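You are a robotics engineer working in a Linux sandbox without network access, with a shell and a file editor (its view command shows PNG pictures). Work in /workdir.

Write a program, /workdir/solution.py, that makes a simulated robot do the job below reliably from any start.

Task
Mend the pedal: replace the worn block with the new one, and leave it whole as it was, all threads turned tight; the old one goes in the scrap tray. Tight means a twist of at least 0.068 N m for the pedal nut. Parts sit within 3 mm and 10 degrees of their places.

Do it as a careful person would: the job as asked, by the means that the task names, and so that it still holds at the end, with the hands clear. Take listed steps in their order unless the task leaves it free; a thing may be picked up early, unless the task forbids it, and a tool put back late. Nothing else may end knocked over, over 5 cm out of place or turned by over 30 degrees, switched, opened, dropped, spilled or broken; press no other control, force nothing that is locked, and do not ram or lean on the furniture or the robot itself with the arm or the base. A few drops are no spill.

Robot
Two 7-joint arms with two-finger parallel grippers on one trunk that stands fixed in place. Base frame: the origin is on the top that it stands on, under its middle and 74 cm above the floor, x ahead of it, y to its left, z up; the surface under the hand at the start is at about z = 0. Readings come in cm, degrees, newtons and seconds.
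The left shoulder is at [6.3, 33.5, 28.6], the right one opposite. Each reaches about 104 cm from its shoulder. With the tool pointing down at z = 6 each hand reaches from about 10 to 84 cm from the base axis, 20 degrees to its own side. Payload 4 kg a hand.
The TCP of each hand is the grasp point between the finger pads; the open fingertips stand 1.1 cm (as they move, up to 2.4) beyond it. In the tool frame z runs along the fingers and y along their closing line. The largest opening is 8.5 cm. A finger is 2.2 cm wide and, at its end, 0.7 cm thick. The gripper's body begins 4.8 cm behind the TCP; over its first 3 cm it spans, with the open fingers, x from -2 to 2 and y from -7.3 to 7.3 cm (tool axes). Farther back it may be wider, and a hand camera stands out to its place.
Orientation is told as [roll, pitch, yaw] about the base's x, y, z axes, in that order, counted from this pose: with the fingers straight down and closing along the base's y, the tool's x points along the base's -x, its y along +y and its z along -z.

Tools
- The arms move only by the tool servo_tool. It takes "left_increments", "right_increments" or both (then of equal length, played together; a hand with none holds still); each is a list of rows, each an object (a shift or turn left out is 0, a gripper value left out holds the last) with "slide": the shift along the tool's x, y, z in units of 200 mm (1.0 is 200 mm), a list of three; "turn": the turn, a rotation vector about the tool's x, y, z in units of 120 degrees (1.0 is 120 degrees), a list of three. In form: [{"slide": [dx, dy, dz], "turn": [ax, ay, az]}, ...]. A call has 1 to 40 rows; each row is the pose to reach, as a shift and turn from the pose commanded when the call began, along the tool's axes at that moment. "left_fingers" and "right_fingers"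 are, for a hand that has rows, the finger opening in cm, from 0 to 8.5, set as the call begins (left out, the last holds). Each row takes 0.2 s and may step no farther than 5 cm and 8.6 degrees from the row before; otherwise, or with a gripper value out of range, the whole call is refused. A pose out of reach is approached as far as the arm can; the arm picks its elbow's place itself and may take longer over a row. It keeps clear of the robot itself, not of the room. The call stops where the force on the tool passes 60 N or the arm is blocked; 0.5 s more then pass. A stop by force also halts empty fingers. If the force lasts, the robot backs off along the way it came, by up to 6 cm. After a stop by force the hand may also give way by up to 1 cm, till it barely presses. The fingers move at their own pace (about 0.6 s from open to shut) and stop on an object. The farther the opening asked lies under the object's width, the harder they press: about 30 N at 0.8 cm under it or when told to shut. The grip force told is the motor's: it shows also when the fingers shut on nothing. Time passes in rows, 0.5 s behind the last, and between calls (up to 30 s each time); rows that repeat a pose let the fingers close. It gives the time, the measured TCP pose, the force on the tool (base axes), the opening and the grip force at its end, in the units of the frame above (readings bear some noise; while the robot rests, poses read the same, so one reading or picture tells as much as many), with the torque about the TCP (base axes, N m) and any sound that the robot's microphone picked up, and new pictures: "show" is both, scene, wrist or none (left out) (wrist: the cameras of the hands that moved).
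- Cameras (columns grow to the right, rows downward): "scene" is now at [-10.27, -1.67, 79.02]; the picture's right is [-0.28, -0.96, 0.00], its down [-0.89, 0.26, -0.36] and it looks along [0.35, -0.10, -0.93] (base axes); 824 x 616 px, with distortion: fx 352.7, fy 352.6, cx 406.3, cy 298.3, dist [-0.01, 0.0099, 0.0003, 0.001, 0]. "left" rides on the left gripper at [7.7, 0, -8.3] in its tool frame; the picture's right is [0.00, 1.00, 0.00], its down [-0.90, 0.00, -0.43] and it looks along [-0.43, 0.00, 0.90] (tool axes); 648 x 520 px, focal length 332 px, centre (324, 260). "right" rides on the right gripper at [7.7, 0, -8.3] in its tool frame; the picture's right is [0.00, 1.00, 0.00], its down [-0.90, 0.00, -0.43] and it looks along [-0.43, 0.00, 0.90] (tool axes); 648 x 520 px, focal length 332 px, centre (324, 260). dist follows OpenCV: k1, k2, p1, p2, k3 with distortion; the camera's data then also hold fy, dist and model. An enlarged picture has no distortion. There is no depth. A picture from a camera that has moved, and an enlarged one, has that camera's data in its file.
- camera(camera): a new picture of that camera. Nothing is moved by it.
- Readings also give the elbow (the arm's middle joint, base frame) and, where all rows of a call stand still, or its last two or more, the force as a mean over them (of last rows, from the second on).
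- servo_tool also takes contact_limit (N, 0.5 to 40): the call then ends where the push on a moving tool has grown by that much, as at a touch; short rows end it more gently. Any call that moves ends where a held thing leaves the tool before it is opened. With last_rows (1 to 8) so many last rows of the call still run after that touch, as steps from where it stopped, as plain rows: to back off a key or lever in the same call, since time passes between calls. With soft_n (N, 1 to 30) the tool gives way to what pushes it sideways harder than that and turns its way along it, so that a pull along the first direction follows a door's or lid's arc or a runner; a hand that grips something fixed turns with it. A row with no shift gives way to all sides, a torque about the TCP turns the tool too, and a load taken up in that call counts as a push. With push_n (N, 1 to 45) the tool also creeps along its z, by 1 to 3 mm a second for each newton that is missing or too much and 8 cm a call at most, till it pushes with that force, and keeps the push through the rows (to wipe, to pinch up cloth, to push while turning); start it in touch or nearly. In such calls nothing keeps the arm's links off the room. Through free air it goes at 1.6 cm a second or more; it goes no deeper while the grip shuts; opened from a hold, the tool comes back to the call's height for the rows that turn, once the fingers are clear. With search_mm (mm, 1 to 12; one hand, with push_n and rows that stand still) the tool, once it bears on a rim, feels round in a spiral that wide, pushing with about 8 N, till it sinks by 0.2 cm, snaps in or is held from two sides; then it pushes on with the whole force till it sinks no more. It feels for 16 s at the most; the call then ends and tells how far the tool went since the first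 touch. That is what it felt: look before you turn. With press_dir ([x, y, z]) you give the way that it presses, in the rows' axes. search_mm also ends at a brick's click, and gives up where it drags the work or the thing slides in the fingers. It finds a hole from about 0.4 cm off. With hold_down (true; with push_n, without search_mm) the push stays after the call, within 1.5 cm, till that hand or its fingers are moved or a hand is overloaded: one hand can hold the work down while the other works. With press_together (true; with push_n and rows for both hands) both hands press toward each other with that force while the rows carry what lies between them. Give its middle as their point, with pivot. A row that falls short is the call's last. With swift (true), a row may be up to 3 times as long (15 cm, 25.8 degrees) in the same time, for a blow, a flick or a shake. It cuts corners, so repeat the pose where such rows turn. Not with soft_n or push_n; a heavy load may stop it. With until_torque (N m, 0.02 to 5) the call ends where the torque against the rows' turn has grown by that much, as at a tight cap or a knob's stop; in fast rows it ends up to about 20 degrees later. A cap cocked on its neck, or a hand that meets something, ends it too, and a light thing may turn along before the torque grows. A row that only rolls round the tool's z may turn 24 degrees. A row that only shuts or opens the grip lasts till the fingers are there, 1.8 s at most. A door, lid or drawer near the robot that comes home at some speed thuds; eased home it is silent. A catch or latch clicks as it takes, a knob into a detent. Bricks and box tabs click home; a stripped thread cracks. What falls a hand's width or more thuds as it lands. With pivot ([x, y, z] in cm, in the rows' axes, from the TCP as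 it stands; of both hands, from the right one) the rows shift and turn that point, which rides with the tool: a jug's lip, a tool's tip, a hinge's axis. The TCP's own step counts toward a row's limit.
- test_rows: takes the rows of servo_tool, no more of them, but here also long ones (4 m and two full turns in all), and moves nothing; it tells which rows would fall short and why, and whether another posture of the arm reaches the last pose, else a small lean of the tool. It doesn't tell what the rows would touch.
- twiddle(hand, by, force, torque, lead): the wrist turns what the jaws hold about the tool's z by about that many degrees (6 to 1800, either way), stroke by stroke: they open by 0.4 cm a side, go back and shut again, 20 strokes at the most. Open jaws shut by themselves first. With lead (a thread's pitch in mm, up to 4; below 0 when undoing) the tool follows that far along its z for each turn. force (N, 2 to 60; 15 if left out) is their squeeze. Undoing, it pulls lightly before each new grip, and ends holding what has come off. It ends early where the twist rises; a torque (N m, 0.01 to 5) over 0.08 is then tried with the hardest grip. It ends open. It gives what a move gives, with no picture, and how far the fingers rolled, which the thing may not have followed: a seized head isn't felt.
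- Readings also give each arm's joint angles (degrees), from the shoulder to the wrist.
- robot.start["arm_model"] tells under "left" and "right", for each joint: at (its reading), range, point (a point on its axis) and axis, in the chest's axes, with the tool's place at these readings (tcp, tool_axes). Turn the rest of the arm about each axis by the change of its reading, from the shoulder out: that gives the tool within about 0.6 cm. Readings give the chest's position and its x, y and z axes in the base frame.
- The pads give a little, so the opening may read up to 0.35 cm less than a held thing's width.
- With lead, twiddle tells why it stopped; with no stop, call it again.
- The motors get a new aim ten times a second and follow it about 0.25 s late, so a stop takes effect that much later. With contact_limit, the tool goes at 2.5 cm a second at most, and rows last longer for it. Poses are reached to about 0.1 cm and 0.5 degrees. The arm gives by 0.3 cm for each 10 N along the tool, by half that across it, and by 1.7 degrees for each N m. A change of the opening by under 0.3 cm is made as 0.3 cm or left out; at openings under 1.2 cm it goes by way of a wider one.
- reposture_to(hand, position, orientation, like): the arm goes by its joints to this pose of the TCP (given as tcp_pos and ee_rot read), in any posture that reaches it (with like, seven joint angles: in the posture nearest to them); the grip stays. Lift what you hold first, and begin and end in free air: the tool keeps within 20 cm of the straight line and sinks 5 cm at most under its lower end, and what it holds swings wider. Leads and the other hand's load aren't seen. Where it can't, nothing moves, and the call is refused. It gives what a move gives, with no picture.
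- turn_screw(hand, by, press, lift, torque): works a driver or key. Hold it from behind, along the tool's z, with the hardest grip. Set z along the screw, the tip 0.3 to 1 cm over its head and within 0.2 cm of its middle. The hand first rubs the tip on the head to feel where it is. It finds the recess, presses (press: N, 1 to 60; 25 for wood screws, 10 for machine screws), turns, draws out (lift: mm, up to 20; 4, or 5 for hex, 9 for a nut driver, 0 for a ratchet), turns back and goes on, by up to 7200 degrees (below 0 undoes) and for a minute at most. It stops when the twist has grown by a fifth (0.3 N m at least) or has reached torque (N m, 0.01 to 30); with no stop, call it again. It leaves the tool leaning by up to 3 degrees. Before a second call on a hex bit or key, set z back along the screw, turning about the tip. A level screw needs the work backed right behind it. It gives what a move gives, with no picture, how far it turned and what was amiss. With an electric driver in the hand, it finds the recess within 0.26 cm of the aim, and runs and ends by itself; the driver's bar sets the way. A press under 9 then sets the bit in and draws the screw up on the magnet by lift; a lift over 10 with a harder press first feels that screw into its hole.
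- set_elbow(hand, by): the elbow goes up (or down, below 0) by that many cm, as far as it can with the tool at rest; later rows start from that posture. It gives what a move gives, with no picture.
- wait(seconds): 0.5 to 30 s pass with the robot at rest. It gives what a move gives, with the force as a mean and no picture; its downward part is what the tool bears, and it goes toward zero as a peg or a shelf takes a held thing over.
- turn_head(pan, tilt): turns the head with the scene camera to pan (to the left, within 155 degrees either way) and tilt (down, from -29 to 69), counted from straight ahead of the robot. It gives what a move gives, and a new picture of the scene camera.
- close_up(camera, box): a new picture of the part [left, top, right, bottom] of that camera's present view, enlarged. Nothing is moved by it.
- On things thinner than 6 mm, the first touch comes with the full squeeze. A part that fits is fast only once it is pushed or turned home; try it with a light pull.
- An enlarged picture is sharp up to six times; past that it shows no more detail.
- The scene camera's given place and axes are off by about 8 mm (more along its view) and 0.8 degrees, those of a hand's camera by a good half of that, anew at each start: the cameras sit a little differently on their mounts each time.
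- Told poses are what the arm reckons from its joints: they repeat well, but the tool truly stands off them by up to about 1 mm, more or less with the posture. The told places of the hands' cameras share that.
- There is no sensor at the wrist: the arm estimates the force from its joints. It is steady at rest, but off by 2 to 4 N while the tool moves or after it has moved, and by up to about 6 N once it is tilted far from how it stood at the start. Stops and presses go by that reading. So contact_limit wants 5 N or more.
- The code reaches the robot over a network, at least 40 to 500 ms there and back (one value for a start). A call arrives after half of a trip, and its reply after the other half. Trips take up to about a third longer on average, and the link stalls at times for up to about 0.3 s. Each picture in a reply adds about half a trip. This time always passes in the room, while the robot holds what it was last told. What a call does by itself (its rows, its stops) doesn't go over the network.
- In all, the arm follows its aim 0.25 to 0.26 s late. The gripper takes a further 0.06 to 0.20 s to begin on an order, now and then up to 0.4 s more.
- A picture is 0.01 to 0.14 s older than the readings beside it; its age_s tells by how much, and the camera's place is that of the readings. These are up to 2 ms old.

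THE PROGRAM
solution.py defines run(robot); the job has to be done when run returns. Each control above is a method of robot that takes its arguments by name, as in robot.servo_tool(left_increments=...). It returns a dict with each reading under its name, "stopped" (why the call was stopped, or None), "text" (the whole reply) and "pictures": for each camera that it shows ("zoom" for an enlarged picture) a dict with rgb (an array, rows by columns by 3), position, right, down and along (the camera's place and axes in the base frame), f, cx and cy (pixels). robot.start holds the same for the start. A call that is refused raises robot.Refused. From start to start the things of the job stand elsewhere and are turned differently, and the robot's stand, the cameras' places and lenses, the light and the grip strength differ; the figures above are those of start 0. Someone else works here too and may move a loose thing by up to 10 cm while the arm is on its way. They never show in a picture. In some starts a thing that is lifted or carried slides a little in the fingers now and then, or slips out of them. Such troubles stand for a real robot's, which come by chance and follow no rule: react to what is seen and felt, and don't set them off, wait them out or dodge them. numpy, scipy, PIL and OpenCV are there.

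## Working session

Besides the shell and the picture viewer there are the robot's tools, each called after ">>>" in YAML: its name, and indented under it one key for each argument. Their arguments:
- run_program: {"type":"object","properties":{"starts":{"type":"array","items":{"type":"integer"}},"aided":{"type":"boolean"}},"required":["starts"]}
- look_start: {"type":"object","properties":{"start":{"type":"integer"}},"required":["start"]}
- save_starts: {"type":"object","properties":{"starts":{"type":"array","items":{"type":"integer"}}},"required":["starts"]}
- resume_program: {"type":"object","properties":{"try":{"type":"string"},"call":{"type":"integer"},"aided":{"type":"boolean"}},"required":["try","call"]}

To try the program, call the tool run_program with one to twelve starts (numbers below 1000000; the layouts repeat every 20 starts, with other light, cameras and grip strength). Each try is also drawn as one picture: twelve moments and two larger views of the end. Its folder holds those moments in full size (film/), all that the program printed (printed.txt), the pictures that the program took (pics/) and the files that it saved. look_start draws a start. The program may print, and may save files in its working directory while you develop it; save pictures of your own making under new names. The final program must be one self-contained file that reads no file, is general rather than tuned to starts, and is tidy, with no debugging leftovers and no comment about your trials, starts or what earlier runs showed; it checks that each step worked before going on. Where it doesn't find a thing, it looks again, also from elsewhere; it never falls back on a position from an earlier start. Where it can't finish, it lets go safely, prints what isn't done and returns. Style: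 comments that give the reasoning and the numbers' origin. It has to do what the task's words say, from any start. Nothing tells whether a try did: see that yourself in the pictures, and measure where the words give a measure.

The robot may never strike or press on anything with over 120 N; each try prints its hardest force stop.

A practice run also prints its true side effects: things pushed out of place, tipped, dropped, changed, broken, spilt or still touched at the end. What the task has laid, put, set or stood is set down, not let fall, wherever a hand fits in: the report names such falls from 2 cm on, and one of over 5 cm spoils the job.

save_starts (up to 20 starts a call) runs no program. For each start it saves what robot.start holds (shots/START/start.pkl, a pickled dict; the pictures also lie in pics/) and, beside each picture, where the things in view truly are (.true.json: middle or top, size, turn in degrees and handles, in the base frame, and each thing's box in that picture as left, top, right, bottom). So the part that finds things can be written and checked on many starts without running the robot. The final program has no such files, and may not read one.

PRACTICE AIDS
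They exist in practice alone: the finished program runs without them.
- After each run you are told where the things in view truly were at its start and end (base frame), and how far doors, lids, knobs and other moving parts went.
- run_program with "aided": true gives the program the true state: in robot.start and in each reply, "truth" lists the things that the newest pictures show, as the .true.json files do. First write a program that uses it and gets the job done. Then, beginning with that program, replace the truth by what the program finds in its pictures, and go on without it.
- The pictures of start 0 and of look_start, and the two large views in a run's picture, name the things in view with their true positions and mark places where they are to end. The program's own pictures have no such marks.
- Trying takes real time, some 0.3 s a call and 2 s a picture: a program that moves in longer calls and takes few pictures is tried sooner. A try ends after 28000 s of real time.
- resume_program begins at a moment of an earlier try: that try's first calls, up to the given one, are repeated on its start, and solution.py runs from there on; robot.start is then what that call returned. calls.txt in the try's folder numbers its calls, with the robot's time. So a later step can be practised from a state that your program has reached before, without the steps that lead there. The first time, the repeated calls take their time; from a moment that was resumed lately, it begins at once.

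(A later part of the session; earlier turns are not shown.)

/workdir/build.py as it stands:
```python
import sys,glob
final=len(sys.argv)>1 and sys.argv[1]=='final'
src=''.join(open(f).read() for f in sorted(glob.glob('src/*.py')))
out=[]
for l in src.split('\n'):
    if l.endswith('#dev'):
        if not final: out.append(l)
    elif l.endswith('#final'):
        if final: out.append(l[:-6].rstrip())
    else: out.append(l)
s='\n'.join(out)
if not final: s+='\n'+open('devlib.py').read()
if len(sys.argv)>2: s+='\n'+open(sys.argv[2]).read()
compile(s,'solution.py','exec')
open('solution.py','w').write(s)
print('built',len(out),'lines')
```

```bash
cd /workdir && sed -n 330,760p src/d_job.py
```

```text
        return result.quality > GOOD_FIT

    def see_pedal(self):
        """Looks where the pedal's base is now; tells whether it stood where it was thought to."""
        before = self.pedal[:3, 3].copy()
        for span in (0.6, 3, 12):
            if span > 5:
                view = self.overview()
            else:
                view = self.look(put(self.pedal, BASE_BODY * (1 + span / 4, 1 + span / 5, 1)), self.load())
            start = sweep(view, PEDAL, turned(self.pedal, span * np.arange(-4, 5)), (span, span, 0))
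            result = fit([view], PEDAL, start, (1, 1, 0, 0, 0, 5))
            print('      pedal truth', DEV.tr('body'))  #dev
            if result.quality > 0.7 and result.seen > 0.2:
                self.pedal = result.pose
                return span < 5 and np.linalg.norm(self.pedal[:3, 3] - before) < 1
        raise Failed('the pedal is out of sight')

    def see_held(self):
        """Measures where the part sits in the fingers; tells whether it can be fitted like that."""
        kind, tool = KINDS[self.held], self.hand.pose
        if kind in SMALL and not self.square:
            return False
        expected, axes = tool @ self.in_hand, tool[:3, :3]
        view = self.look(put(expected, box((-0.5, 0.5), [0], (-0.5, 0.2))[:, None] + kind.body * 1.15).reshape(-1, 3))
        spin, roll = (3, 8) if kind is PLATE else (0.5, 0.5)    # the plate's thin, round edges don't square it
        start = sweep(view, kind, [expected], (0.2, 0.1, 0), axes)
        result = fit([view], kind, start, (0.3, 0.1, 0.05, 0.5, 0.3, spin), axes)
        print('      in hand', DEV.rel(tool, expected), '->', DEV.rel(tool, result.pose), 'q %.2f' % result.quality, 'truth', DEV.held_truth())  #dev
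        moved = np.linalg.norm(result.pose[:3, 3] - expected[:3, 3]) > 0.25
        if moved or result.quality < 0.75:
            # The jaws leave it three ways to slide: along them, down and round their closing line.
            pads = put(tool, (0, 0, tip(kind.width) - 0.5))
            swings = [pose(pads) @ T @ pose(-pads) @ expected for T in turned(np.eye(4), range(-24, 25, 3), axes[:, 1])]
            slid = max((fit([view], kind, start, (0.5, 0.1, 0.5, roll, 8, spin), axes)
                        for start in (sweep(view, kind, swings, (1, 0.1, 1), axes), result.pose)),
                       key=attrgetter('quality'))
            print('   SLIDSEEN', self.held, DEV.rel(tool, slid.pose), 'q %.2f after %.2f' % (slid.quality, result.quality), DEV.held_truth())  #dev
            if moved or slid.quality > result.quality + 0.1:
                if kind in SMALL:               # only on a long part does the picture tell the three apart
                    self.square = False
                    return False
                result = slid
        if result.quality > 0.4:
            self.in_hand = np.linalg.inv(tool) @ result.pose
        return result.quality > GOOD_FIT and self.square and self.sits_square()

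    def doubt(self, view, name, T):
        """How much speaks against a thing being at T, on the scale of a fit's quality."""
        kind = KINDS[name]
        if kind is PLATE:                       # seen edge-on, it would fit any straight edge
            sight = view.camera[:3, 3] - T[:3, 3]
            return abs(T[:3, 2] @ sight) < 0.55 * np.linalg.norm(sight)
        if name not in BLOCKS:
            return 0
        # A block's outline is a plain box, which other edges suggest too, and which hardly tells how it
        # leans.  But nothing can run through a block, and it has to be borne on both sides of its middle.
        local = put(np.linalg.inv(T), self.obstacles(-1, name)) - (0, 0, 3.8)
        gaps = (abs(local) - (1.1, 1.1, 3.8)).max(1)
        ends = put(T, [(0, 0, 0), (0, 0, 7.6)])
        down = ends[:, 2] - self.grounded(ends)[:, 2] < 1.9
        borne = np.append(local[gaps < 0.6, 2], np.array([-3.8, 3.8])[down])
        steady = down.any() and abs(T[2, 2]) > 0.99 or np.any(borne < 0.7) and np.any(borne > -0.7)
        filled = view.share(kind.outlines[0].colour, put(T, kind.body)) > 0.5
        return 0.3 * (gaps.min() < -0.5 or not steady) + (not filled)

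    def examine(self, name, place, span, last=None):
        """Looks closely at a place for a thing, which is likely to lie as it was last seen."""
        kind = KINDS[name]
        poses = {way: all_yaws(kind, place, way) for way in (0, *kind.falls)}
        extent = np.vstack([put(T, kind.body) for each in poses.values() for T in each[::3]])
        view = self.look((extent[:, None] + box((-span, span), (-span, span), [0])).reshape(-1, 3),
                         self.look_alikes(name, place[2]))

        def merit(starts, spread, bonus):
            result = fit([view], kind, sweep(view, kind, starts, (span, span, 0)), spread)
            if name in BLOCKS: print('         doubt %.2f' % self.doubt(view, name, result.pose))  #dev
            return (result.quality + bonus - self.doubt(view, name, result.pose)) * (result.seen > 0.3), result

        usual = 0 if last is None else tipping(kind, last)
        fits = [merit(each, (1, 1, 0.05, 3, 3, 10), 0.1 * (way == usual)) for way, each in poses.items()]
        if kind.leans and max(fits, key=itemgetter(0))[0] < 0.85:
            # With so many more poses to choose from, a leaning one has to fit clearly better.
            leaning = [[resting(kind, place, yaw, way, spin) for yaw, spin in product(range(0, 360, 20), kind.spins)]
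                       for way in kind.leans]
            leaning += [[last]] * (last is not None)
            if name not in BLOCKS:
                leaning = [[T for each in leaning for T in each if not self.doubt(view, name, T)]]
            fits += [merit(each, (1, 1, 0.7, 10, 10, 10), -0.15 * (name not in BLOCKS)) for each in leaning]
        print('      truth', DEV.tr(name.split()[-1]))  #dev
        best, result = max(fits, key=itemgetter(0))
        return result._replace(quality=min(best, result.quality))

    def see(self, name):
        """Looks closely where a thing was; tells whether it is there."""
        if name in self.lying:
            kind, T = KINDS[name], self.lying.pop(name)
            # A fit that leans a little reaches a little too low, and that must not add up from look to look.
            place = ground_under(kind, T)
            level = self.grounded(place)
            result = self.examine(name, level if abs(level[2] - place[2]) < 0.4 else place, 1.5, T)
            if result.quality > GOOD_FIT:
                self.lying[name] = result.pose
        return name in self.lying

    def pick_out(self, view, name):
        """Examines what looks like a thing in a whole picture; tells whether it was found."""
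        kind, masked, places = KINDS[name], view.hidden, []
        view.hidden = np.maximum(masked, view.cover(self.look_alikes(name)))
        radius = kind.width / 2 * view.f / (view.camera[2, 3] - self.pedal[2, 3])
        for pixel in blobs(view, kind.colour, radius, 30):
            def lying_at(z):
                return np.append(view.at_height(pixel, z + min(kind.height, 4) / 2)[:2], z)

            places.append(self.grounded(lying_at(self.grounded(lying_at(self.board[2, 3]))[2])))
            # It may also lie on the pedal's base or top; a block may bridge to the tray, which is as high.
            for level, half in ((BASE_TOP, BOARD_HALF if name in BLOCKS else (4, 5)), (PLATE_TOP, (1.7, 4.6))):
                place = lying_at(self.pedal[2, 3] + level)
                places += [place] * bool(within(self.pedal, half, place))
        view.hidden = masked
        places = [place for place in places if place[0] > 4 and put(np.linalg.inv(self.leaflet), place)[0] < 0
                  and in_reach(np.array([*place[:2], 9, middle_yaw(place), 0]), 12)]
        best = Fit(None, 0, 0)
        for place in places[:12] + [self.on_pedal(0, ROD_TOP)] * (kind is PLATE):
            result = self.examine(name, place, max(1, np.ptp(kind.body, axis=0).max() / 2.5))
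            best = max(best, result, key=attrgetter('quality'))
            if best.quality > 0.85:
                break
        if best.quality > GOOD_FIT + 0.1:
            self.lying[name] = best.pose
        return best.quality > GOOD_FIT + 0.1

    def search(self, name):
        """Looks for a thing from above, and from other places if need be; tells whether it was found."""
        self.lying.pop(name, None)
        return any(self.pick_out(self.overview(offset, yaw), name) for offset, yaw in (
            ((0, 0), 0), ((4, 0), -180), ((0, 14), 0), ((0, -14), 0), ((8, 0), 0), ((-8, 0), -180)))

    def survey(self):
        """Notes where the tray and the new block are, and where else the wood is not bare."""
        view = self.overview()
        for name in ('tray', 'new block'):
            if name in (self.held, *self.seated):
                continue
            if not (self.see(name) or self.pick_out(view, name)):
                if not self.search(name):
                    raise Failed(f'the {name} is not to be found')
                view = self.overview()
        xs, ys = np.arange(-16, 14, 0.25), np.arange(-40, 40, 0.25)
        grid = put(self.board, box(xs, ys, [0])).reshape(len(xs), len(ys), 3)
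        pixels = view.project(grid)
        light = sample(view.light, pixels)
        marks = abs(light - cv2.medianBlur(light, 5)) > 0.1                               # print
        marks |= cv2.morphologyEx(light, cv2.MORPH_GRADIENT, np.ones((3, 3))) > 0.3       # edges
        marks |= sample(view.colours['wood'], pixels) < 0.2
        marks &= sample(view.cover(self.loose_bodies('tray')), pixels) < 0.5
        marks |= sample(np.maximum(view.hidden, view.cover(self.pedal_bodies())), pixels, outside=1) > 0.5
        DEV.bare(view, pixels, marks)  #dev
        self.marks = grid[marks][:, :2]

    # ------------------------------------------------------------------------------------- moving

    def hang(self, state):
        """How far the lowest point of the hand and its load is under the TCP."""
        points = hand_corners(self.hand.width)
        if self.held:
            points = np.vstack([points, put(self.in_hand, KINDS[self.held].body)])
        return state[2] - put(tool_pose(state), points)[:, 2].min()

    def route(self, goal):
        """Up, across 2 cm over the pedal, and down.  The hand crosses with its fingers straight
        down: tilted, it would swing the wrist wide."""
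        here = self.hand.state
        across = np.linspace(here, goal, int(np.linalg.norm(goal[:2] - here[:2]) / 8) + 2)
        if np.linalg.norm(goal[:2] - here[:2]) > 5 or abs(goal[3] - here[3]) > 20:
            across[:, 4] = 0
        route = [here]
        for state in np.vstack([here, across, goal]):
            state[2] += headroom(state, self.pedal[2, 3] + PEDAL_TOP + 2 + max(self.hang(state), tip(0)) - state[2])
            if min(np.abs(state - other).max() for other in (route[-1], goal)) > 0.6:
                route.append(state)
        return route[1:] + [goal]

    def travel(self, goal, fingers=None):
        hand = self.hand
        if abs(hand.tilt) < 5 and not self.held:    # with a load the robot won't change its posture
            hand.untangle()
        first, *rest = self.route(goal)
        if rest and fingers is not None and fingers > hand.width + 0.3:     # open only up in the air
            hand.follow([first])
            hand.move(*rest, fingers=fingers)
        else:
            hand.move(first, *rest, fingers=fingers)
        hand.raise_elbow()

    def obstacles(self, level, *but):
        """Points on everything that stands out over a level."""
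        bodies = [put(self.board, BOARD_BODY)] + self.pedal_bodies() + self.loose_bodies(*but)
        points = np.vstack([*map(walls, bodies), put(self.leaflet, LEAFLET_FACE)])
        return points[points[:, 2] > level + 0.3]

    # ------------------------------------------------------------------- picking up, setting down

    def best_grasp(self, name, tried):
        """The way to take a loose part, as grasp() wants it.  Room for the hand counts most; then
        a square, upright grip; one that can stand a tipped part up is worth more than both.
        None if there is no room."""
        kind, T, options = KINDS[name], self.lying[name], []
        ground, tall = ground_under(kind, T), np.ptp(put(T, kind.body)[:, 2])
        points, steepest, least = self.obstacles(ground[2], name), -TILTS[0], 0.1
        if self.on_top(ground[2]):
            # Only a finger's corner fits between the rods and the axle, and it may graze them.
            points, steepest, least = np.vstack([put(self.pedal, POSTS), *self.seated_nuts()]), 45, -0.2
            points = points[points[:, 2] > ground[2] + 0.3]
        points = points[np.linalg.norm((points - ground)[:, :2], axis=1) < 25]
        tilts = np.arange(-steepest, steepest + 1, 7.5)
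        lowers = (0, 2, 4) if name in BLOCKS and not on_end(T) else (0,)
        for yaw, tilt, shift, lower in product(range(-330, 90, 15), tilts, np.linspace(-0.7, 0.7, 5), lowers):
            # A tilted finger stands on one corner, and must not ride over what is thin.
            if abs(np.sin(np.radians(tilt))) * (1.1 + np.sign(tilt) * shift) > 0.3 * tall:
                continue
            state, squared = grasp(kind, T, yaw, tilt, shift, lower)
            if in_reach(state) and abs(state[3] - yaw) <= 15:
                room = clearance(state, (opening_for(kind), kind.width), points)
                put_tilt, way = putting(kind, np.linalg.inv(tool_pose(state)) @ squared)
                merit = (10 * min(room, 0.2) + min(room, 1.2) + 0.2 * min(room, 3)
                         - abs(state[3] - middle_yaw(state)) / 500
                         - abs(squared_yaw(kind, T, state[3]) - state[3]) / 30 - abs(tilt) / 30
                         - abs(shift + 0.35 * (put_tilt > 45))      # near the corner that will be the lower one
                         + 2 * (way < tipping(kind, T)) - lower / 4
                         - sum(abs(state[3] - other[0]) < 20 and abs(tilt - other[1]) < 10 for other in tried))
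                if room > least:
                    options.append((merit, state, shift, lower))
        barred = []
        for _, state, shift, lower in sorted(options, key=itemgetter(0), reverse=True):
            if not any(np.allclose(state[3:], other) for other in barred):
                if self.hand.can_follow(self.route(state + (0, 0, self.over(kind, T, state), 0, 0)) + [state]):
                    print('   grasp', name, np.round(state, 1), shift, lower, 'merit %.1f' % _)  #dev
                    return *state[3:], shift, lower
                barred.append(state[3:])
        return None

    def over(self, kind, T, state):
        """The rise from a grasp that brings the fingertips 1.5 cm over the part."""
        return put(T, kind.body)[:, 2].max() + 1.5 + self.hang(state) - state[2]

    def sits_square(self):
        """Whether the held part stands upright in the fingers, with enough of it between them."""
        kind = KINDS[self.held]
        across, _, along = put(self.in_hand, (0, 0, kind.grip)) - (0, 0, tip(kind.width))
        lean, leeway = (3, 0.3) if kind in SMALL else (17, 1.2)
        # The hand can tilt to make up for a lean; a plate that has rolled would flip when it is pushed.
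        rolled = abs(self.in_hand[1, 2]) > np.sin(np.radians(5))
        return abs(upright_tilt(self.in_hand)) < lean and max(abs(across), abs(along)) < leeway and not rolled

    def hold(self, name, T):
        """Notes that the part at T is now in the fingers, whose jaws have centred it."""
        self.held, self.in_hand, self.hand.holding = name, np.linalg.inv(self.hand.pose) @ T, True
        self.in_hand[1, 3] = 0
        # A nut that is held by its corners reads wider.
        self.square = self.sits_square() and -0.35 < self.hand.width - KINDS[name].width < 0.1 * KINDS[name].width
        self.lying.pop(name, None)
        self.seated.discard(name)

    def hold_nothing(self):
        self.held, self.hand.holding = None, False

    def close_on(self, name, T, least, most):
        """Shuts the fingers on a part at T; tells whether they stopped between these shares of its width."""
        self.hand.grip(0)
        DEV.say('closed on ' + name)  #dev
        if least < self.hand.width / KINDS[name].width < most:
            self.hold(name, T)
        return bool(self.held)

    def release(self):
        kind = KINDS[self.held]
        self.hold_nothing()
        self.hand.grip(NUT_OPENING if kind is NUT else kind.width + 1)

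    def try_grasp(self, name, way):
        """Goes for a loose part in this way; tells whether it is in the hand and lifted."""
        kind, hand = KINDS[name], self.hand
        state, T = grasp(kind, self.lying[name], *way)
        # Someone may move it meanwhile, so look on arriving and again just over it.
        for farther in (7, 0):
            goal = state + (0, 0, self.over(kind, T, state), 0, 0)
            goal[2] += headroom(goal, farther)
            if np.abs(hand.state - goal)[[0, 1, 3, 4]].max() > 3:
                self.travel(goal, fingers=opening_for(kind))
            else:
                hand.move(goal, fingers=opening_for(kind), contact_limit=15)
            if not self.see(name):
                return False
            state, T = grasp(kind, self.lying[name], *way)
            if abs(state[3] - way[0]) > 20:
                return False
        hand.move(state + (0, 0, self.over(kind, T, state) - 0.8, 0, 0))
        ground = ground_under(kind, T)[2]
        if self.on_top(ground):
            lowest = self.on_pedal(0, PLATE_TOP + 0.12)[2] + self.hang(state) if kind in SMALL else 0
            hand.feel(max(state[2], lowest), pace=0.25, over=state)
        elif state[2] - self.hang(state) > ground + 0.5:
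            hand.feel(state[2], pace=0.5, over=state)
        else:
            # What lies low is taken with the fingertips on the ground, which also tells its true height.
            touching = ground + self.hang(state)
            if not hand.feel(touching + 0.9, pace=0.5, over=state):
                hand.feel(touching - 1, over=state)
            error = hand.place[2] - touching
            DEV.say('touched ground, error %.2f' % error)  #dev
            T[2, 3] += error * (abs(error) < 0.35)
        astride = hand.place[2] - self.hang(hand.state) < put(T, kind.body)[:, 2].max() - 0.1
        if astride and self.close_on(name, T, 0.45, 1.35):         # a tipped cap is only half as wide
            # Only what comes up freely is loose.
            if not hand.feel(hand.place[2] + 2.5, pace=0.4):
                return True
            self.hold_nothing()
        hand.grip(opening_for(kind))
        hand.rise(3, pace=1)
        return False

    def pick_up(self, name):
        """Takes a part from wherever it is: from where it lies, else from its seat."""
        if self.held == name:
            return
        if self.held:
            self.put_aside()
        tried = []
        for attempt in range(9):
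            if name in self.seated or not (name in self.lying or self.search(name)):
                if self.take_off(name):
                    return
                self.seated.discard(name)
                continue
            way = self.best_grasp(name, tried)
            if (not way or len(tried) > 1) and (
                    self.move_by_ends(name) or attempt == 3 and self.make_room(name) or self.drag(name)):
                tried = []
            elif way:
                tried.append(way)
                if self.try_grasp(name, way):
                    return
            elif not self.make_room(name):
                break
        raise Failed(f'the {name} could not be picked up')

    def move_by_ends(self, name):
        """Carries a lying block into the open by its ends, which takes no room at its sides.
        Tells whether there was room for that."""
        T, laid = self.lying[name], name + BY_ENDS
        if name not in BLOCKS or abs(T[2, 2]) > 0.2:
            return False
        del self.lying[name]
        self.lying[laid] = resting(KINDS[laid], ground_under(KINDS[name], T), heading(T[:3, 2]) + 90)
        try:
            way = self.best_grasp(laid, [])
            taken = way and self.try_grasp(laid, way)
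        finally:
            if self.lying.pop(laid, None) is not None:
                self.lying[name] = T
        if taken:
            self.put_aside()
        return bool(way)

    def ways_out(self, name, points):
        """The shifts by which a part can slide to level ground where the jaws have room, the best first."""
        kind, T = KINDS[name], self.lying[name]
        body, tray = put(T, kind.body), put(self.lying['tray'], TRAY_BODY)
        rim, marks = outline_of(body), cKDTree(self.marks[outside(body, self.marks) > 0.5])
        others = self.pedal_bodies() + self.loose_bodies(name, 'tray') + [put(self.leaflet, LEAFLET_FACE)]
        others = [other for other in others if other[:, 2].max() > body[:, 2].min() + 0.2]
        grasps = np.unique([grasp(kind, T, yaw)[0].round(2) for yaw in range(-315, 90, 45)], axis=0)

        def gap(footprint):
            to_tray = outside(tray, footprint) * np.sign(outside(tray, rim.mean(0)))    # from within or without
            to_arm = np.linalg.norm(footprint.mean(0) - LEFT_SHOULDER[:2]) - LEFT_ROOM
            return min(*[outside(other, footprint).min() for other in others], to_tray.min(), to_arm)

        ways, level = [], self.grounded(body)[:, 2].max()
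        for angle in heading(self.pedal[:3, 0]) + np.arange(0, 360, 15):
            rough = 0
            for length in np.arange(1.5, 22, 1.5):
                shift = length * turn('z', angle)[:, 0]
                footprint, ground = rim + shift[:2], self.grounded(body + shift)[:, 2]
                if gap(footprint) < min(gap(rim) - 0.2, 0.3) or ground.max() > level:
                    break
                rough += 0.15 * (marks.query(footprint)[0].min() < 0.5)     # a mark may be a ridge
                merit = 0.3 * min(gap(footprint), 2) - 2 * np.ptp(ground) - rough - abs(length - 4) / 15
                for state in filter(in_reach, np.add(grasps, (*shift, 0, 0))):
                    room = clearance(state, [opening_for(kind)], points)
                    ways.append((merit + min(room, 1.5) + 3 * (room > 0.2), shift, state))
        ways.sort(key=itemgetter(0), reverse=True)
        yield from (shift for _, shift, state in ways[:40] if self.hand.can_follow(self.route(state)))

    def drag(self, name):
        """Presses on a hemmed-in part with shut fingertips and pulls it toward the open, for rubber
        grips better than wood.  Tells whether there was room for that."""
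        hand, kind, T = self.hand, KINDS[name], self.lying[name]
        body, ground = put(T, kind.body), ground_under(kind, T)
        if self.on_top(ground[2]) or np.ptp(body[:, 2]) > 7:
            return False
        top, points, options = np.append(ground[:2], body[:, 2].max()), self.obstacles(ground[2], name), []
        # There may be more room over one end of a long part than over its middle.
        long_way = turn('z', heading(T[:3, 0 if kind is PLATE else 2]))[:, 0]
        offsets = (0,) if kind in SMALL else (0, -3, 3)
        for yaw, tilt, offset in product(range(-330, 90, 15), (0, -15, 15, -30, 30), offsets):
            state = np.array([0, 0, 0, yaw, tilt], float)
            corner = put(tool_pose(state), (-1.1 * np.sign(tilt), 0, tip(0)))       # the fingers' lower one
            state[:3] = top + offset * long_way - corner
            room = clearance(state, [0], points)
            if room > 0.1 and in_reach(state):
                awkward = abs(tilt) / 30 + abs(offset) / 3 + abs(yaw - middle_yaw(state)) / 500
                options.append((min(room, 1.5) - awkward, state))
        states = [state for _, state in sorted(options, key=itemgetter(0), reverse=True)[:24]]
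        ways = (np.linspace(state, state + (*shift, 0, 0), 10)
                for shift in self.ways_out(name, points) for state in states)
        for way in ways:
            if (in_reach(way[-1]) and all(clearance(state, [0], points) > 0.1 for state in way)
                    and hand.can_follow(self.route(way[0]) + [way[-1]])):
                start, change = way[0], way[-1] - way[0]
                self.travel(start + (0, 0, headroom(start, 8), 0, 0), fingers=0)
                if not hand.feel(start[2] + 1, pace=0.5, over=start):
                    hand.feel(ground[2] + self.hang(start) - 0.5, over=start)
                DEV.say('DRAG %s by %s' % (name, change[:2].round(1)), name.split()[-1])  #dev
                hand.follow([hand.state + change], pace=0.4, push_n=6, press_dir=hand.down(), contact_limit=20)
                hand.rise(start[2] + 4 - hand.place[2], pace=1)
                self.lying[name] = pose(change[:3]) @ T
                self.see(name)
                DEV.say('DRAGGED', name.split()[-1])  #dev
                return True
```

```bash
cd /workdir && sed -n 760,1190p src/d_job.py
```

```text
                return True
        return False

    def make_room(self, name):
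        """Puts away the nearest other part that may be in the hand's way; tells whether there was one."""
        gaps = {other: np.linalg.norm((T - self.lying[name])[:2, 3]) for other, T in self.lying.items()
                if other not in (name, 'tray', 'worn block')}
        other = min(gaps, key=gaps.get, default=None)
        way = other and gaps[other] < 12 and self.best_grasp(other, [])
        if way and self.try_grasp(other, way):
            self.put_aside()
        return bool(way)

    def state_for(self, place, yaw, tilt):
        """The state in which the held part stands on a place, or the fingers do if they reach lower."""
        state = np.array([0, 0, 0, yaw, tilt], float)
        state[:3] = place - ground_under(KINDS[self.held], tool_pose(state) @ self.in_hand)
        state[2] = max(state[2], place[2] + self.hang(state))
        return state

    def putting_state(self, place, yaw):
        return self.state_for(place, yaw, putting(KINDS[self.held], self.in_hand)[0])

    def held_at(self, place, yaw):
        """The state for putting the held part on a place, and its body there."""
        state = self.putting_state(place, yaw)
        return state, put(tool_pose(state) @ self.in_hand, KINDS[self.held].body)

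    def best_spot(self, name, options):
        """The cheapest of these (cost, place, state) where the hand has ample room, else just enough."""
        points, options = self.obstacles(self.board[2, 3]), sorted(options, key=itemgetter(0))
        room = cache(lambda k: clearance(options[k][2], [opening_for(KINDS[name])], points))
        barred = []
        for need, margin in ((2, 3), (1, 3), (0.5, 0)):
            for k, (_, place, state) in enumerate(options):
                if (in_reach(state, -margin) and room(k) > need
                        and not any(np.abs(state - other).max() < 2.5 for other in barred)):
                    if self.hand.can_follow(self.route(state)):
                        print('   spot for', name, np.round(state, 1), 'need', need)  #dev
                        return place, state[3]
                    barred.append(state)
        raise Failed(f'there is no place to put the {name}')

    def bare_spot(self, name, part_at, marks):
        """Near the pedal, well away from the tall new block, with bare wood under part and fingers."""
        kind, opening = KINDS[name], opening_for(KINDS[name])
        tree = cKDTree(np.vstack([marks] + [outline_of(body) for body in self.loose_bodies()]))
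        places = self.grounded(put(self.board, box(np.arange(-10, 10), np.arange(-36, 37), [0])))
        places = places[(tree.query(places[:, :2])[0] > kind.width / 2 + 0.4) & (places[:, 2] < self.board[2, 3] + 0.1)
                        & (np.linalg.norm(places[:, :2] - LEFT_SHOULDER[:2], axis=1) > LEFT_ROOM)
                        & (np.linalg.norm(places[:, :2] - SHOULDER[:2], axis=1) < 69)]      # to be taken from above
        cost = np.linalg.norm(places - self.pedal[:3, 3], axis=1)
        for other, T in self.lying.items():
            if other != 'tray' and 'new block' in (name, other):
                cost += 2 * np.maximum(12 - np.linalg.norm(places - T[:3, 3], axis=1), 0)
        options, margin = [], 3 if name.endswith(BY_ENDS) else 1.2      # it will be taken by its sides next
        for yaw in range(-300, 90, 30):
            state, part = part_at(np.zeros(3), yaw)
            fingers = put(tool_pose(state), box((-1.1, 1.1), (-opening / 2 - 1, opening / 2 + 1), [tip(opening)]))
            bare = tree.query(places[:, None, :2] + np.vstack([outline_of(part), outline_of(fingers)]))[0].min(1)
            # A part comes back when its grip was poor, and that may have been the spot's fault.
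            again = sum(6 * (np.linalg.norm(places - place, axis=1) < 5) + 4 * (abs(nearest(yaw, was, 180) - was) < 20)
                        for other, place, was in self.used if other == name)
            costs = cost + again + 10 * np.maximum(margin - bare, 0)
            options += [(costs[k] + abs(yaw - middle_yaw(places[k])) / 50,
                         places[k], state + (*places[k], 0, 0)) for k in np.flatnonzero(bare > 0.4)]
        return self.best_spot(name, options)

    def spot_aside(self):
        """A place for the held part; as long as the plate is on the pedal, room is kept for it."""
        def plate_at(place, yaw):
            state, T = grasp(PLATE, resting(PLATE, place, yaw), yaw)
            return state, put(T, PLATE_BODY)

        if 'end plate' in self.seated and 'worn block' in self.seated:
            with suppress(Failed):
                kept = resting(PLATE, *self.bare_spot('end plate', plate_at, self.marks))
                kept = put(kept, box(np.arange(-5, 5.1, 0.5), np.arange(-3.5, 3.6, 0.5), [0]))
                return self.bare_spot(self.held, self.held_at, np.vstack([self.marks, kept[:, :2]]))
        return self.bare_spot(self.held, self.held_at, self.marks)

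    def spot_in_tray(self):
        """As near to the tray's middle as the arm can reach."""
        tray, options = self.lying['tray'], []
        for yaw in nearest(heading(tray[:3, 0]), 0, 90) + np.arange(-270, 91, 90):
            state, part = self.held_at(np.zeros(3), yaw)
            for place in put(tray, box(np.arange(-3.5, 4, 0.5), np.arange(-3, 3.5, 0.5), [TRAY_FLOOR])):
                if within(tray, np.subtract(TRAY_INSIDE, 0.7), part + place).all():
                    options.append((np.linalg.norm(place - tray[:3, 3]) + abs(yaw - middle_yaw(place)) / 100,
                                    place, state + (*place, 0, 0)))
        return self.best_spot(self.held, options)

    def set_down(self, place, yaw):
        """Puts the held part down by feel and looks how it lies; tells whether the way was free."""
        name, hand = self.held, self.hand
        self.travel(self.putting_state(place, yaw) + (0, 0, 3.5, 0, 0))
        doubt = 0.8 if self.see_held() else 2           # how far it may hang lower than thought
        state = self.putting_state(place, yaw)
        if abs(state[4] - hand.tilt) > 15:              # it has swung so far that the place may no longer do
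            return False
        hand.move(state + (0, 0, 2.8, 0, 0))
        if hand.feel(state[2] + doubt, pace=0.5, over=state) or not hand.feel(state[2] - doubt - 0.4, over=state):
            hand.rise(2)
            return False
        DEV.say('set down ' + name)  #dev
        kind, T = KINDS[name], hand.pose @ self.in_hand
        self.release()
        self.used.append((name, place, yaw))
        if name.endswith(BY_ENDS):
            name = name.removesuffix(BY_ENDS)
            self.lying[name] = resting(KINDS[name], place, yaw + 90, 90)
        else:
            self.lying[name] = resting(kind, place, yaw, tipping(kind, T))
        hand.rise(self.over(kind, T, hand.state) + 1, pace=1)
        self.see(name)
        return True

    def put_aside(self):
        for _ in range(3):
            if self.set_down(*self.spot_aside()):
                return
            self.survey()
        raise Failed(f'the {self.held} could not be put down')

    # ------------------------------------------------------------------------------- on the pedal

    def work_yaw(self):
        """The jaws close across the pedal, where there is room for the fingers."""
        return nearest(heading(self.pedal[:3, 0]) - 90, middle_yaw(self.pedal[:3, 3]), 180)

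    def hover(self, y, opening=None, yaw=None):
        """Brings the hand and its load over a place on the pedal, and looks where that is now."""
        for _ in range(4):
            state = np.array([*self.on_pedal(y, PEDAL_TOP + 1.5), self.work_yaw() if yaw is None else yaw, 0])
            state[2] += max(self.hang(state), tip(0))
            self.travel(state, opening)
            if self.see_pedal():
                return
        raise Failed('the pedal does not stay put')

    def take_off(self, name):
        """Takes a part off its seat; tells whether there was one."""
        kind, hand, (y, foot) = KINDS[name], self.hand, self.seats[name]
        if kind is NUT:
            return self.unscrew(name)
        for _ in range(2):
            self.hover(y, kind.width + 1.2)
            T = resting(kind, self.on_pedal(y, foot), self.work_yaw())
            state = grasp(kind, T, self.work_yaw())[0]
            hand.move(np.array([*state[:2], hand.place[2] - 0.6, *state[3:]]))
            # Anything of another width would be the pedal itself.
            if not hand.feel(state[2], pace=0.5, limit=8, over=state) and self.close_on(name, T, 0.86, 1.1):
                hand.rise(ROD_TOP - foot + 1.5, pace=0.6 if kind.height > 5 else 0.25)
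                DEV.say('lifted ' + name, name.split()[-1], 'body')  #dev
                return True
            hand.grip(kind.width + 1.2)
        return False

    def on_nut(self, y, foot, yaw):
        """The state for gripping the nut at y whose foot is that high: tips just over its foot."""
        return np.array([*self.on_pedal(y, foot + 0.08 + tip(1)), yaw, 0])

    def roll_back(self, state):
        """Lets go of a nut, rolls back, and mends the hand's place if it has crept."""
        hand = self.hand
        rise = state[2] - hand.place[2]
        hand.roll(state[3] - hand.yaw, rise if abs(rise) > 0.1 else 0, NUT_OPENING)
        if np.linalg.norm(hand.place - state[:3]) > 0.12 or abs(hand.yaw - state[3]) > 3:
            DEV.say('   back, off %s' % np.round(hand.state - state, 2))  #dev
            hand.move(state + (0, 0, 0.4, 0, 0))
            hand.move(state)

    def nut_is_free(self):
        """A lift of 0.2 cm pulls with 7 N at a nut that holds; the pedal would tip at 10 N."""
        hand = self.hand
        z = hand.place[2]
        hand.play([((0, 0, -0.2), (0, 0, 0))] * 3)
        if hand.place[2] - z > 0.1 and not hand.feel(hand.place[2] + 0.6):
            return True
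        hand.play([((0, 0, 0.2), (0, 0, 0))])
        return False

    def unscrew(self, name):
        """Tells whether there was a nut; if so, it ends in the hand."""
        hand, y = self.hand, self.seats[name][0]
        self.hover(y, NUT_OPENING)
        # Any yaw will do: the jaws slide round till they meet the flats.
        state = self.on_nut(y, PLATE_TOP, nearest(heading(self.pedal[:3, 0]), middle_yaw(hand.place) - STROKE / 2, 60))
        hand.move(np.array([*state[:2], hand.place[2], *state[3:]]))
        hand.move(state + (0, 0, 1.8, 0, 0))
        if hand.feel(state[2], pace=0.4, limit=8, over=state):
            return False
        for stroke in range(1, 21):
            hand.roll(STROKE, LEAD, fingers=0)
            if not 0.85 < hand.width < 1.25:
                hand.grip(NUT_OPENING)
                return False
            # The rod stands 0.7 over the plate: the first four turns cannot free a nut that was home.
            if stroke * LEAD > 0.4 or name not in self.seated:
                on_rod = resting(NUT, self.on_pedal(y, min(PLATE_TOP + stroke * LEAD, ROD_TOP)), hand.yaw)
                in_hand = np.linalg.inv(hand.pose) @ on_rod
                if self.nut_is_free():
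                    DEV.say('   undone in %d' % stroke, 'nut')  #dev
                    self.hold(name, hand.pose @ in_hand)
                    hand.rise(1.5, pace=0.5)
                    return True
            state[2] += LEAD * (stroke * LEAD < 0.65)
            self.roll_back(state)
        raise Failed(f'the {name} does not come off')

    def offer(self, yaw=None, shift=(0, 0)):
        """Holds the part just over its rod or axle, and gives the height at which the two would
        meet; or None, if the part has slid in the fingers."""
        hand, y = self.hand, self.seats[self.held][0]
        self.hover(y, yaw=yaw)
        if not self.see_held():
            return None
        if yaw is None:
            yaw = self.work_yaw() - np.degrees(np.arctan2(-self.in_hand[1, 0], -self.in_hand[0, 0]))
        aim = self.state_for(self.on_pedal(y, ROD_TOP) + (*shift, 0), yaw, upright_tilt(self.in_hand))
        aim[2] = self.on_pedal(y, ROD_TOP)[2] + self.in_hand[2, 3]
        hand.move(aim + (0, 0, 1.0, 0, 0))
        hand.move(aim + (0, 0, 0.4, 0, 0))
        return aim[2]

    def slide_on(self):
        """Puts the held part on its seat and lets go; tells whether it went home."""
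        hand, name, kind = self.hand, self.held, KINDS[self.held]
        top = self.offer()
        if top is None:
            return False
        # The long block may slide in the fingers on its way down, but nothing can stop it half way.
        home, leeway = top - ROD_TOP + self.seats[name][1], 0.7 if kind is BLOCK else 0.3
        hand.heard = ''
        hand.feel(home - 0.5)
        DEV.say('lowered %s: over home %.2f' % (name, hand.place[2] - home), name.split()[-1], 'body')  #dev
        for _ in range(2):
            if hand.place[2] - home > leeway:
                # The holes have little play, and rubber doesn't slide down a chamfer by itself.
                # Once the part is on the rod, feeling round would only drag the pedal.
                search = {'search_mm': 4} if top - hand.place[2] < 1 else {}
                hand.play([((0, 0, 0), (0, 0, 0))] * 2, push_n=6 if search else 10, press_dir=hand.down(), **search)
                DEV.say('searched %s: over home %.2f' % (name, hand.place[2] - home), name.split()[-1], 'body')  #dev
                hand.feel(home - 0.5)
        DEV.say('seated %s: over home %.2f' % (name, hand.place[2] - home), name.split()[-1], 'body')  #dev
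        if abs(hand.place[2] - home) > leeway:
            hand.rise(top + 1.5 - hand.place[2], pace=0.4)
            return False
        self.release()
        self.seated.add(name)
        hand.rise(3, pace=1)
        if kind is CAP:
            # It snaps in at 12 to 14 N.  Held by its sides it would slide in the fingers first.
            self.touch_top(0, PEDAL_TOP, limit=18)
            return 'snap' in hand.heard
        return True

    def start_thread(self):
        """Turns the held nut on its rod under a light push; tells whether it has caught."""
        hand, first = self.hand, 270
        for shift in ((0, 0), (0.15, 0), (-0.15, 0), (0, 0.15), (0, -0.15)):
            top = self.offer(middle_yaw(self.pedal[:3, 3]) + first / 2, shift)
            if top is None:
                break
            hand.feel(top - 0.6)
            DEV.say('   offered nut, sunk %.2f' % (top - hand.place[2]), 'nut')  #dev
            hand.roll(-first, push_n=4, pivot=[float(v) for v in self.in_hand[:3, 3]])
            DEV.say('   started, sunk %.2f' % (top - hand.place[2]), 'nut')  #dev
            if not self.nut_is_free():
                return True
        return False

    def run_down(self, y):
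        """Turns a nut on till its flats prise the jaws apart; tells whether they did."""
        hand = self.hand
        for stroke in range(1, 21):
            yaw = nearest(hand.yaw, middle_yaw(hand.place) + STROKE / 2, 60)
            self.roll_back(self.on_nut(y, PLATE_TOP + 0.05, yaw))
            # It takes 6.5 turns in all.  Near the end, short steps keep the jaws from jumping a corner.
            steps = 1 if stroke < 9 else 9
            for step in range(steps):
                hand.roll(-STROKE / steps, -LEAD / steps, fingers=None if step else 0.5)
                if not 0.85 < hand.width < PRISED:
                    DEV.say('   tighten %d/%d twist %.2f grip %.0f' % (stroke, step, hand.twist, hand.reply['right_gripper_force']), 'nut', 'body')  #dev
                    return hand.width >= PRISED
        return False

    def tighten(self, y, twist):
        """Turns a seated nut on with the hardest grip; tells whether the wrist measured this twist."""
        hand = self.hand
        # Prised jaws have slid 11 to 31 degrees round the nut, so this brings them back to its flats.
        self.roll_back(self.on_nut(y, PLATE_TOP + 0.05, hand.yaw + 20))
        hand.read(self.robot.twiddle(hand='right', by=120, torque=twist, lead=10 * PITCH))
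        DEV.say('   TWIDDLE %s %s' % (twist, [l[:44] for l in hand.reply['text'].split('\n') if l.startswith(('fingers', 'strokes', 'stopped', 'heard'))]), 'nut', 'body')  #dev
        return 'rose to the torque' in (hand.reply['stopped'] or '')

    def screw_on(self):
        """Screws the held nut down; tells whether it is seated and tight."""
        hand, name, y = self.hand, self.held, self.seats[self.held][0]
        if not self.start_thread():
            return False
        self.hold_nothing()
        self.seated.add(name)
        tight = self.run_down(y) and any(self.tighten(y, twist) for twist in TWISTS)
        hand.grip(NUT_OPENING)
        hand.rise(2.5, pace=1)
        # A nut that has jammed on a crossed thread stands higher.
        if tight and abs(self.touch_top(y, PLATE_TOP + NUT.height)) < 0.2:
            return True
        self.seated.discard(name)
        self.unscrew(name)
        return False

    # ----------------------------------------------------------------------------------- in order

    def back_off(self):
        """Lifts the hand clear of whatever it was doing."""
        hand = self.hand
        if not self.held and hand.width < 4:
            hand.grip(hand.width + 0.8)
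        hand.feel(max(hand.place[2] + 1, self.pedal[2, 3] + PEDAL_TOP + 2 + self.hang(hand.state)), pace=0.5, limit=10)

    def persist(self, step, name):
        """Repeats a step till it tells that it has worked; a part that slips away is looked for."""
        failures = 0
        for _ in range(12):
            try:
                if failures:
                    self.back_off()
                if failures and self.held:      # a fresh look and a fresh grip may help
                    self.survey()
                    self.put_aside()
                if step(name):
                    return
            except Dropped:
                DEV.say('DROPPED ' + name)  #dev
                self.fallen.add(self.held.removesuffix(BY_ENDS))
                self.release()                  # the fingers may have closed on something else
            except (Failed, self.robot.Refused):
                DEV.trouble()  #dev
                failures += 1
                if failures == 3:
                    raise
        raise Failed(f'the {name} cannot be got to its place')

    def in_tray(self, name):
        return within(self.lying['tray'], TRAY_INSIDE, put(self.lying[name], KINDS[name].body)).all()

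    def strip(self, name):
        self.survey()
        self.pick_up(name)
        self.put_aside()
        return True

    def scrap(self, name):
        self.survey()
        # If it has fallen, even into the tray, there is one attempt to take it up and set it down.
        if name in self.fallen:
            self.fallen.remove(name)
        elif name not in (self.held, *self.seated) and (self.see(name) or self.search(name)) and self.in_tray(name):
            return True
        self.pick_up(name)
        place, yaw = self.spot_in_tray()
        self.travel(self.state_for(place + (0, 0, 10), yaw, 0))
        return self.see('tray') and self.set_down(*self.spot_in_tray()) and name in self.lying and self.in_tray(name)

    def refit(self, name):
        self.pick_up(name)
        if self.see_held() and (self.screw_on() if KINDS[name] is NUT else self.slide_on()):
            return True
        # Whatever was amiss, a fresh grip from the board is the cure.
        if self.held:
            self.put_aside()
        return False

    def inspect(self):
        """A last look at the pedal: brass and red have to show where the nuts and the cap belong."""
        self.hover(0, WIDEST)
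        view = self.look(put(self.pedal, FRAME_BODY[FRAME_BODY[:, 2] > PLATE_TOP] * (1.3, 1.2, 1)))
        for name in ('first nut', 'second nut', 'cap'):
            kind = KINDS[name]
            crown = lathe([(share * kind.width, 0.8 * kind.height) for share in (0.1, 0.2, 0.3)])
            pixels = view.project(crown + self.on_pedal(*self.seats[name]))
            if sample(view.colours[kind.colour], pixels[None]).mean() < 0.3:
                raise Failed(f'the {name} is not seen on its seat')

    def do(self):
        self.spot_pedal()
        self.park_left_hand()
        if not any(self.calibrate() for _ in range(3)):
            raise Failed('the pedal could not be measured')
        while self.to_do:
            step, name = self.to_do[0]
            self.persist(step, name)
            del self.to_do[0]
        self.inspect()
        self.persist(self.scrap, 'worn block')      # it has to be there still
        self.overview()

    def give_up(self):
        """Sets down what is held, if need be just where the hand is, and lifts the hand clear."""
        hand = self.hand
        with suppress(Failed, self.robot.Refused):
            self.back_off()
            if self.held:
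                self.put_aside()
        with suppress(Failed, self.robot.Refused):
            if self.held:
                hand.feel(self.hang(hand.state) - 0.5, pace=0.3)
                self.release()
        self.hold_nothing()
        self.back_off()


def run(robot):
    job = Job(robot)
    try:
        job.do()
        print('The pedal is mended.')
    except Exception as failure:            # whatever it was, the hand has to end empty and clear
        DEV.trouble()  #dev
        print(f'Stopped: {failure}.')
        print('Not done:', *[f'{step.__name__} the {name},' for step, name in job.to_do], 'the last check.')
        if job.pedal is not None:
            with suppress(Failed, robot.Refused):
                job.give_up()
    DEV.end()  #dev
```

```bash
cd /workdir && python3 build.py dev && cat rep2.sh && cat rep.sh
```

```text
built 1818 lines
#!/bin/bash
for d in runs/$1_start*; do echo "== ${d#runs/}: $(tail -1 $d/calls.txt)"; grep -E 'SLID |MOVED|DROPPED|STOP |SHORT|searched|TROUBLE|Stopped|Not done|Error|DRAG ' $d/log.txt | grep -v 'SLID.* t0 -> .* t[012] at\|FALSE' | cut -c1-${2:-130} | head -${3:-12}; done
#!/bin/bash
# notable lines of a run
for d in runs/$1_start*; do echo "== $d: $(grep -c 'fit#' $d/log.txt) fits; $(tail -1 $d/calls.txt)"; grep -E 'SLID|DROPPED|STOP|SHORT|unreachable|searched|TROUBLE|Stopped|Not done|mended|Error|untangled|DRAG |INJECT' $d/log.txt | cut -c1-${2:-170} | head -${3:-25}; done
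```

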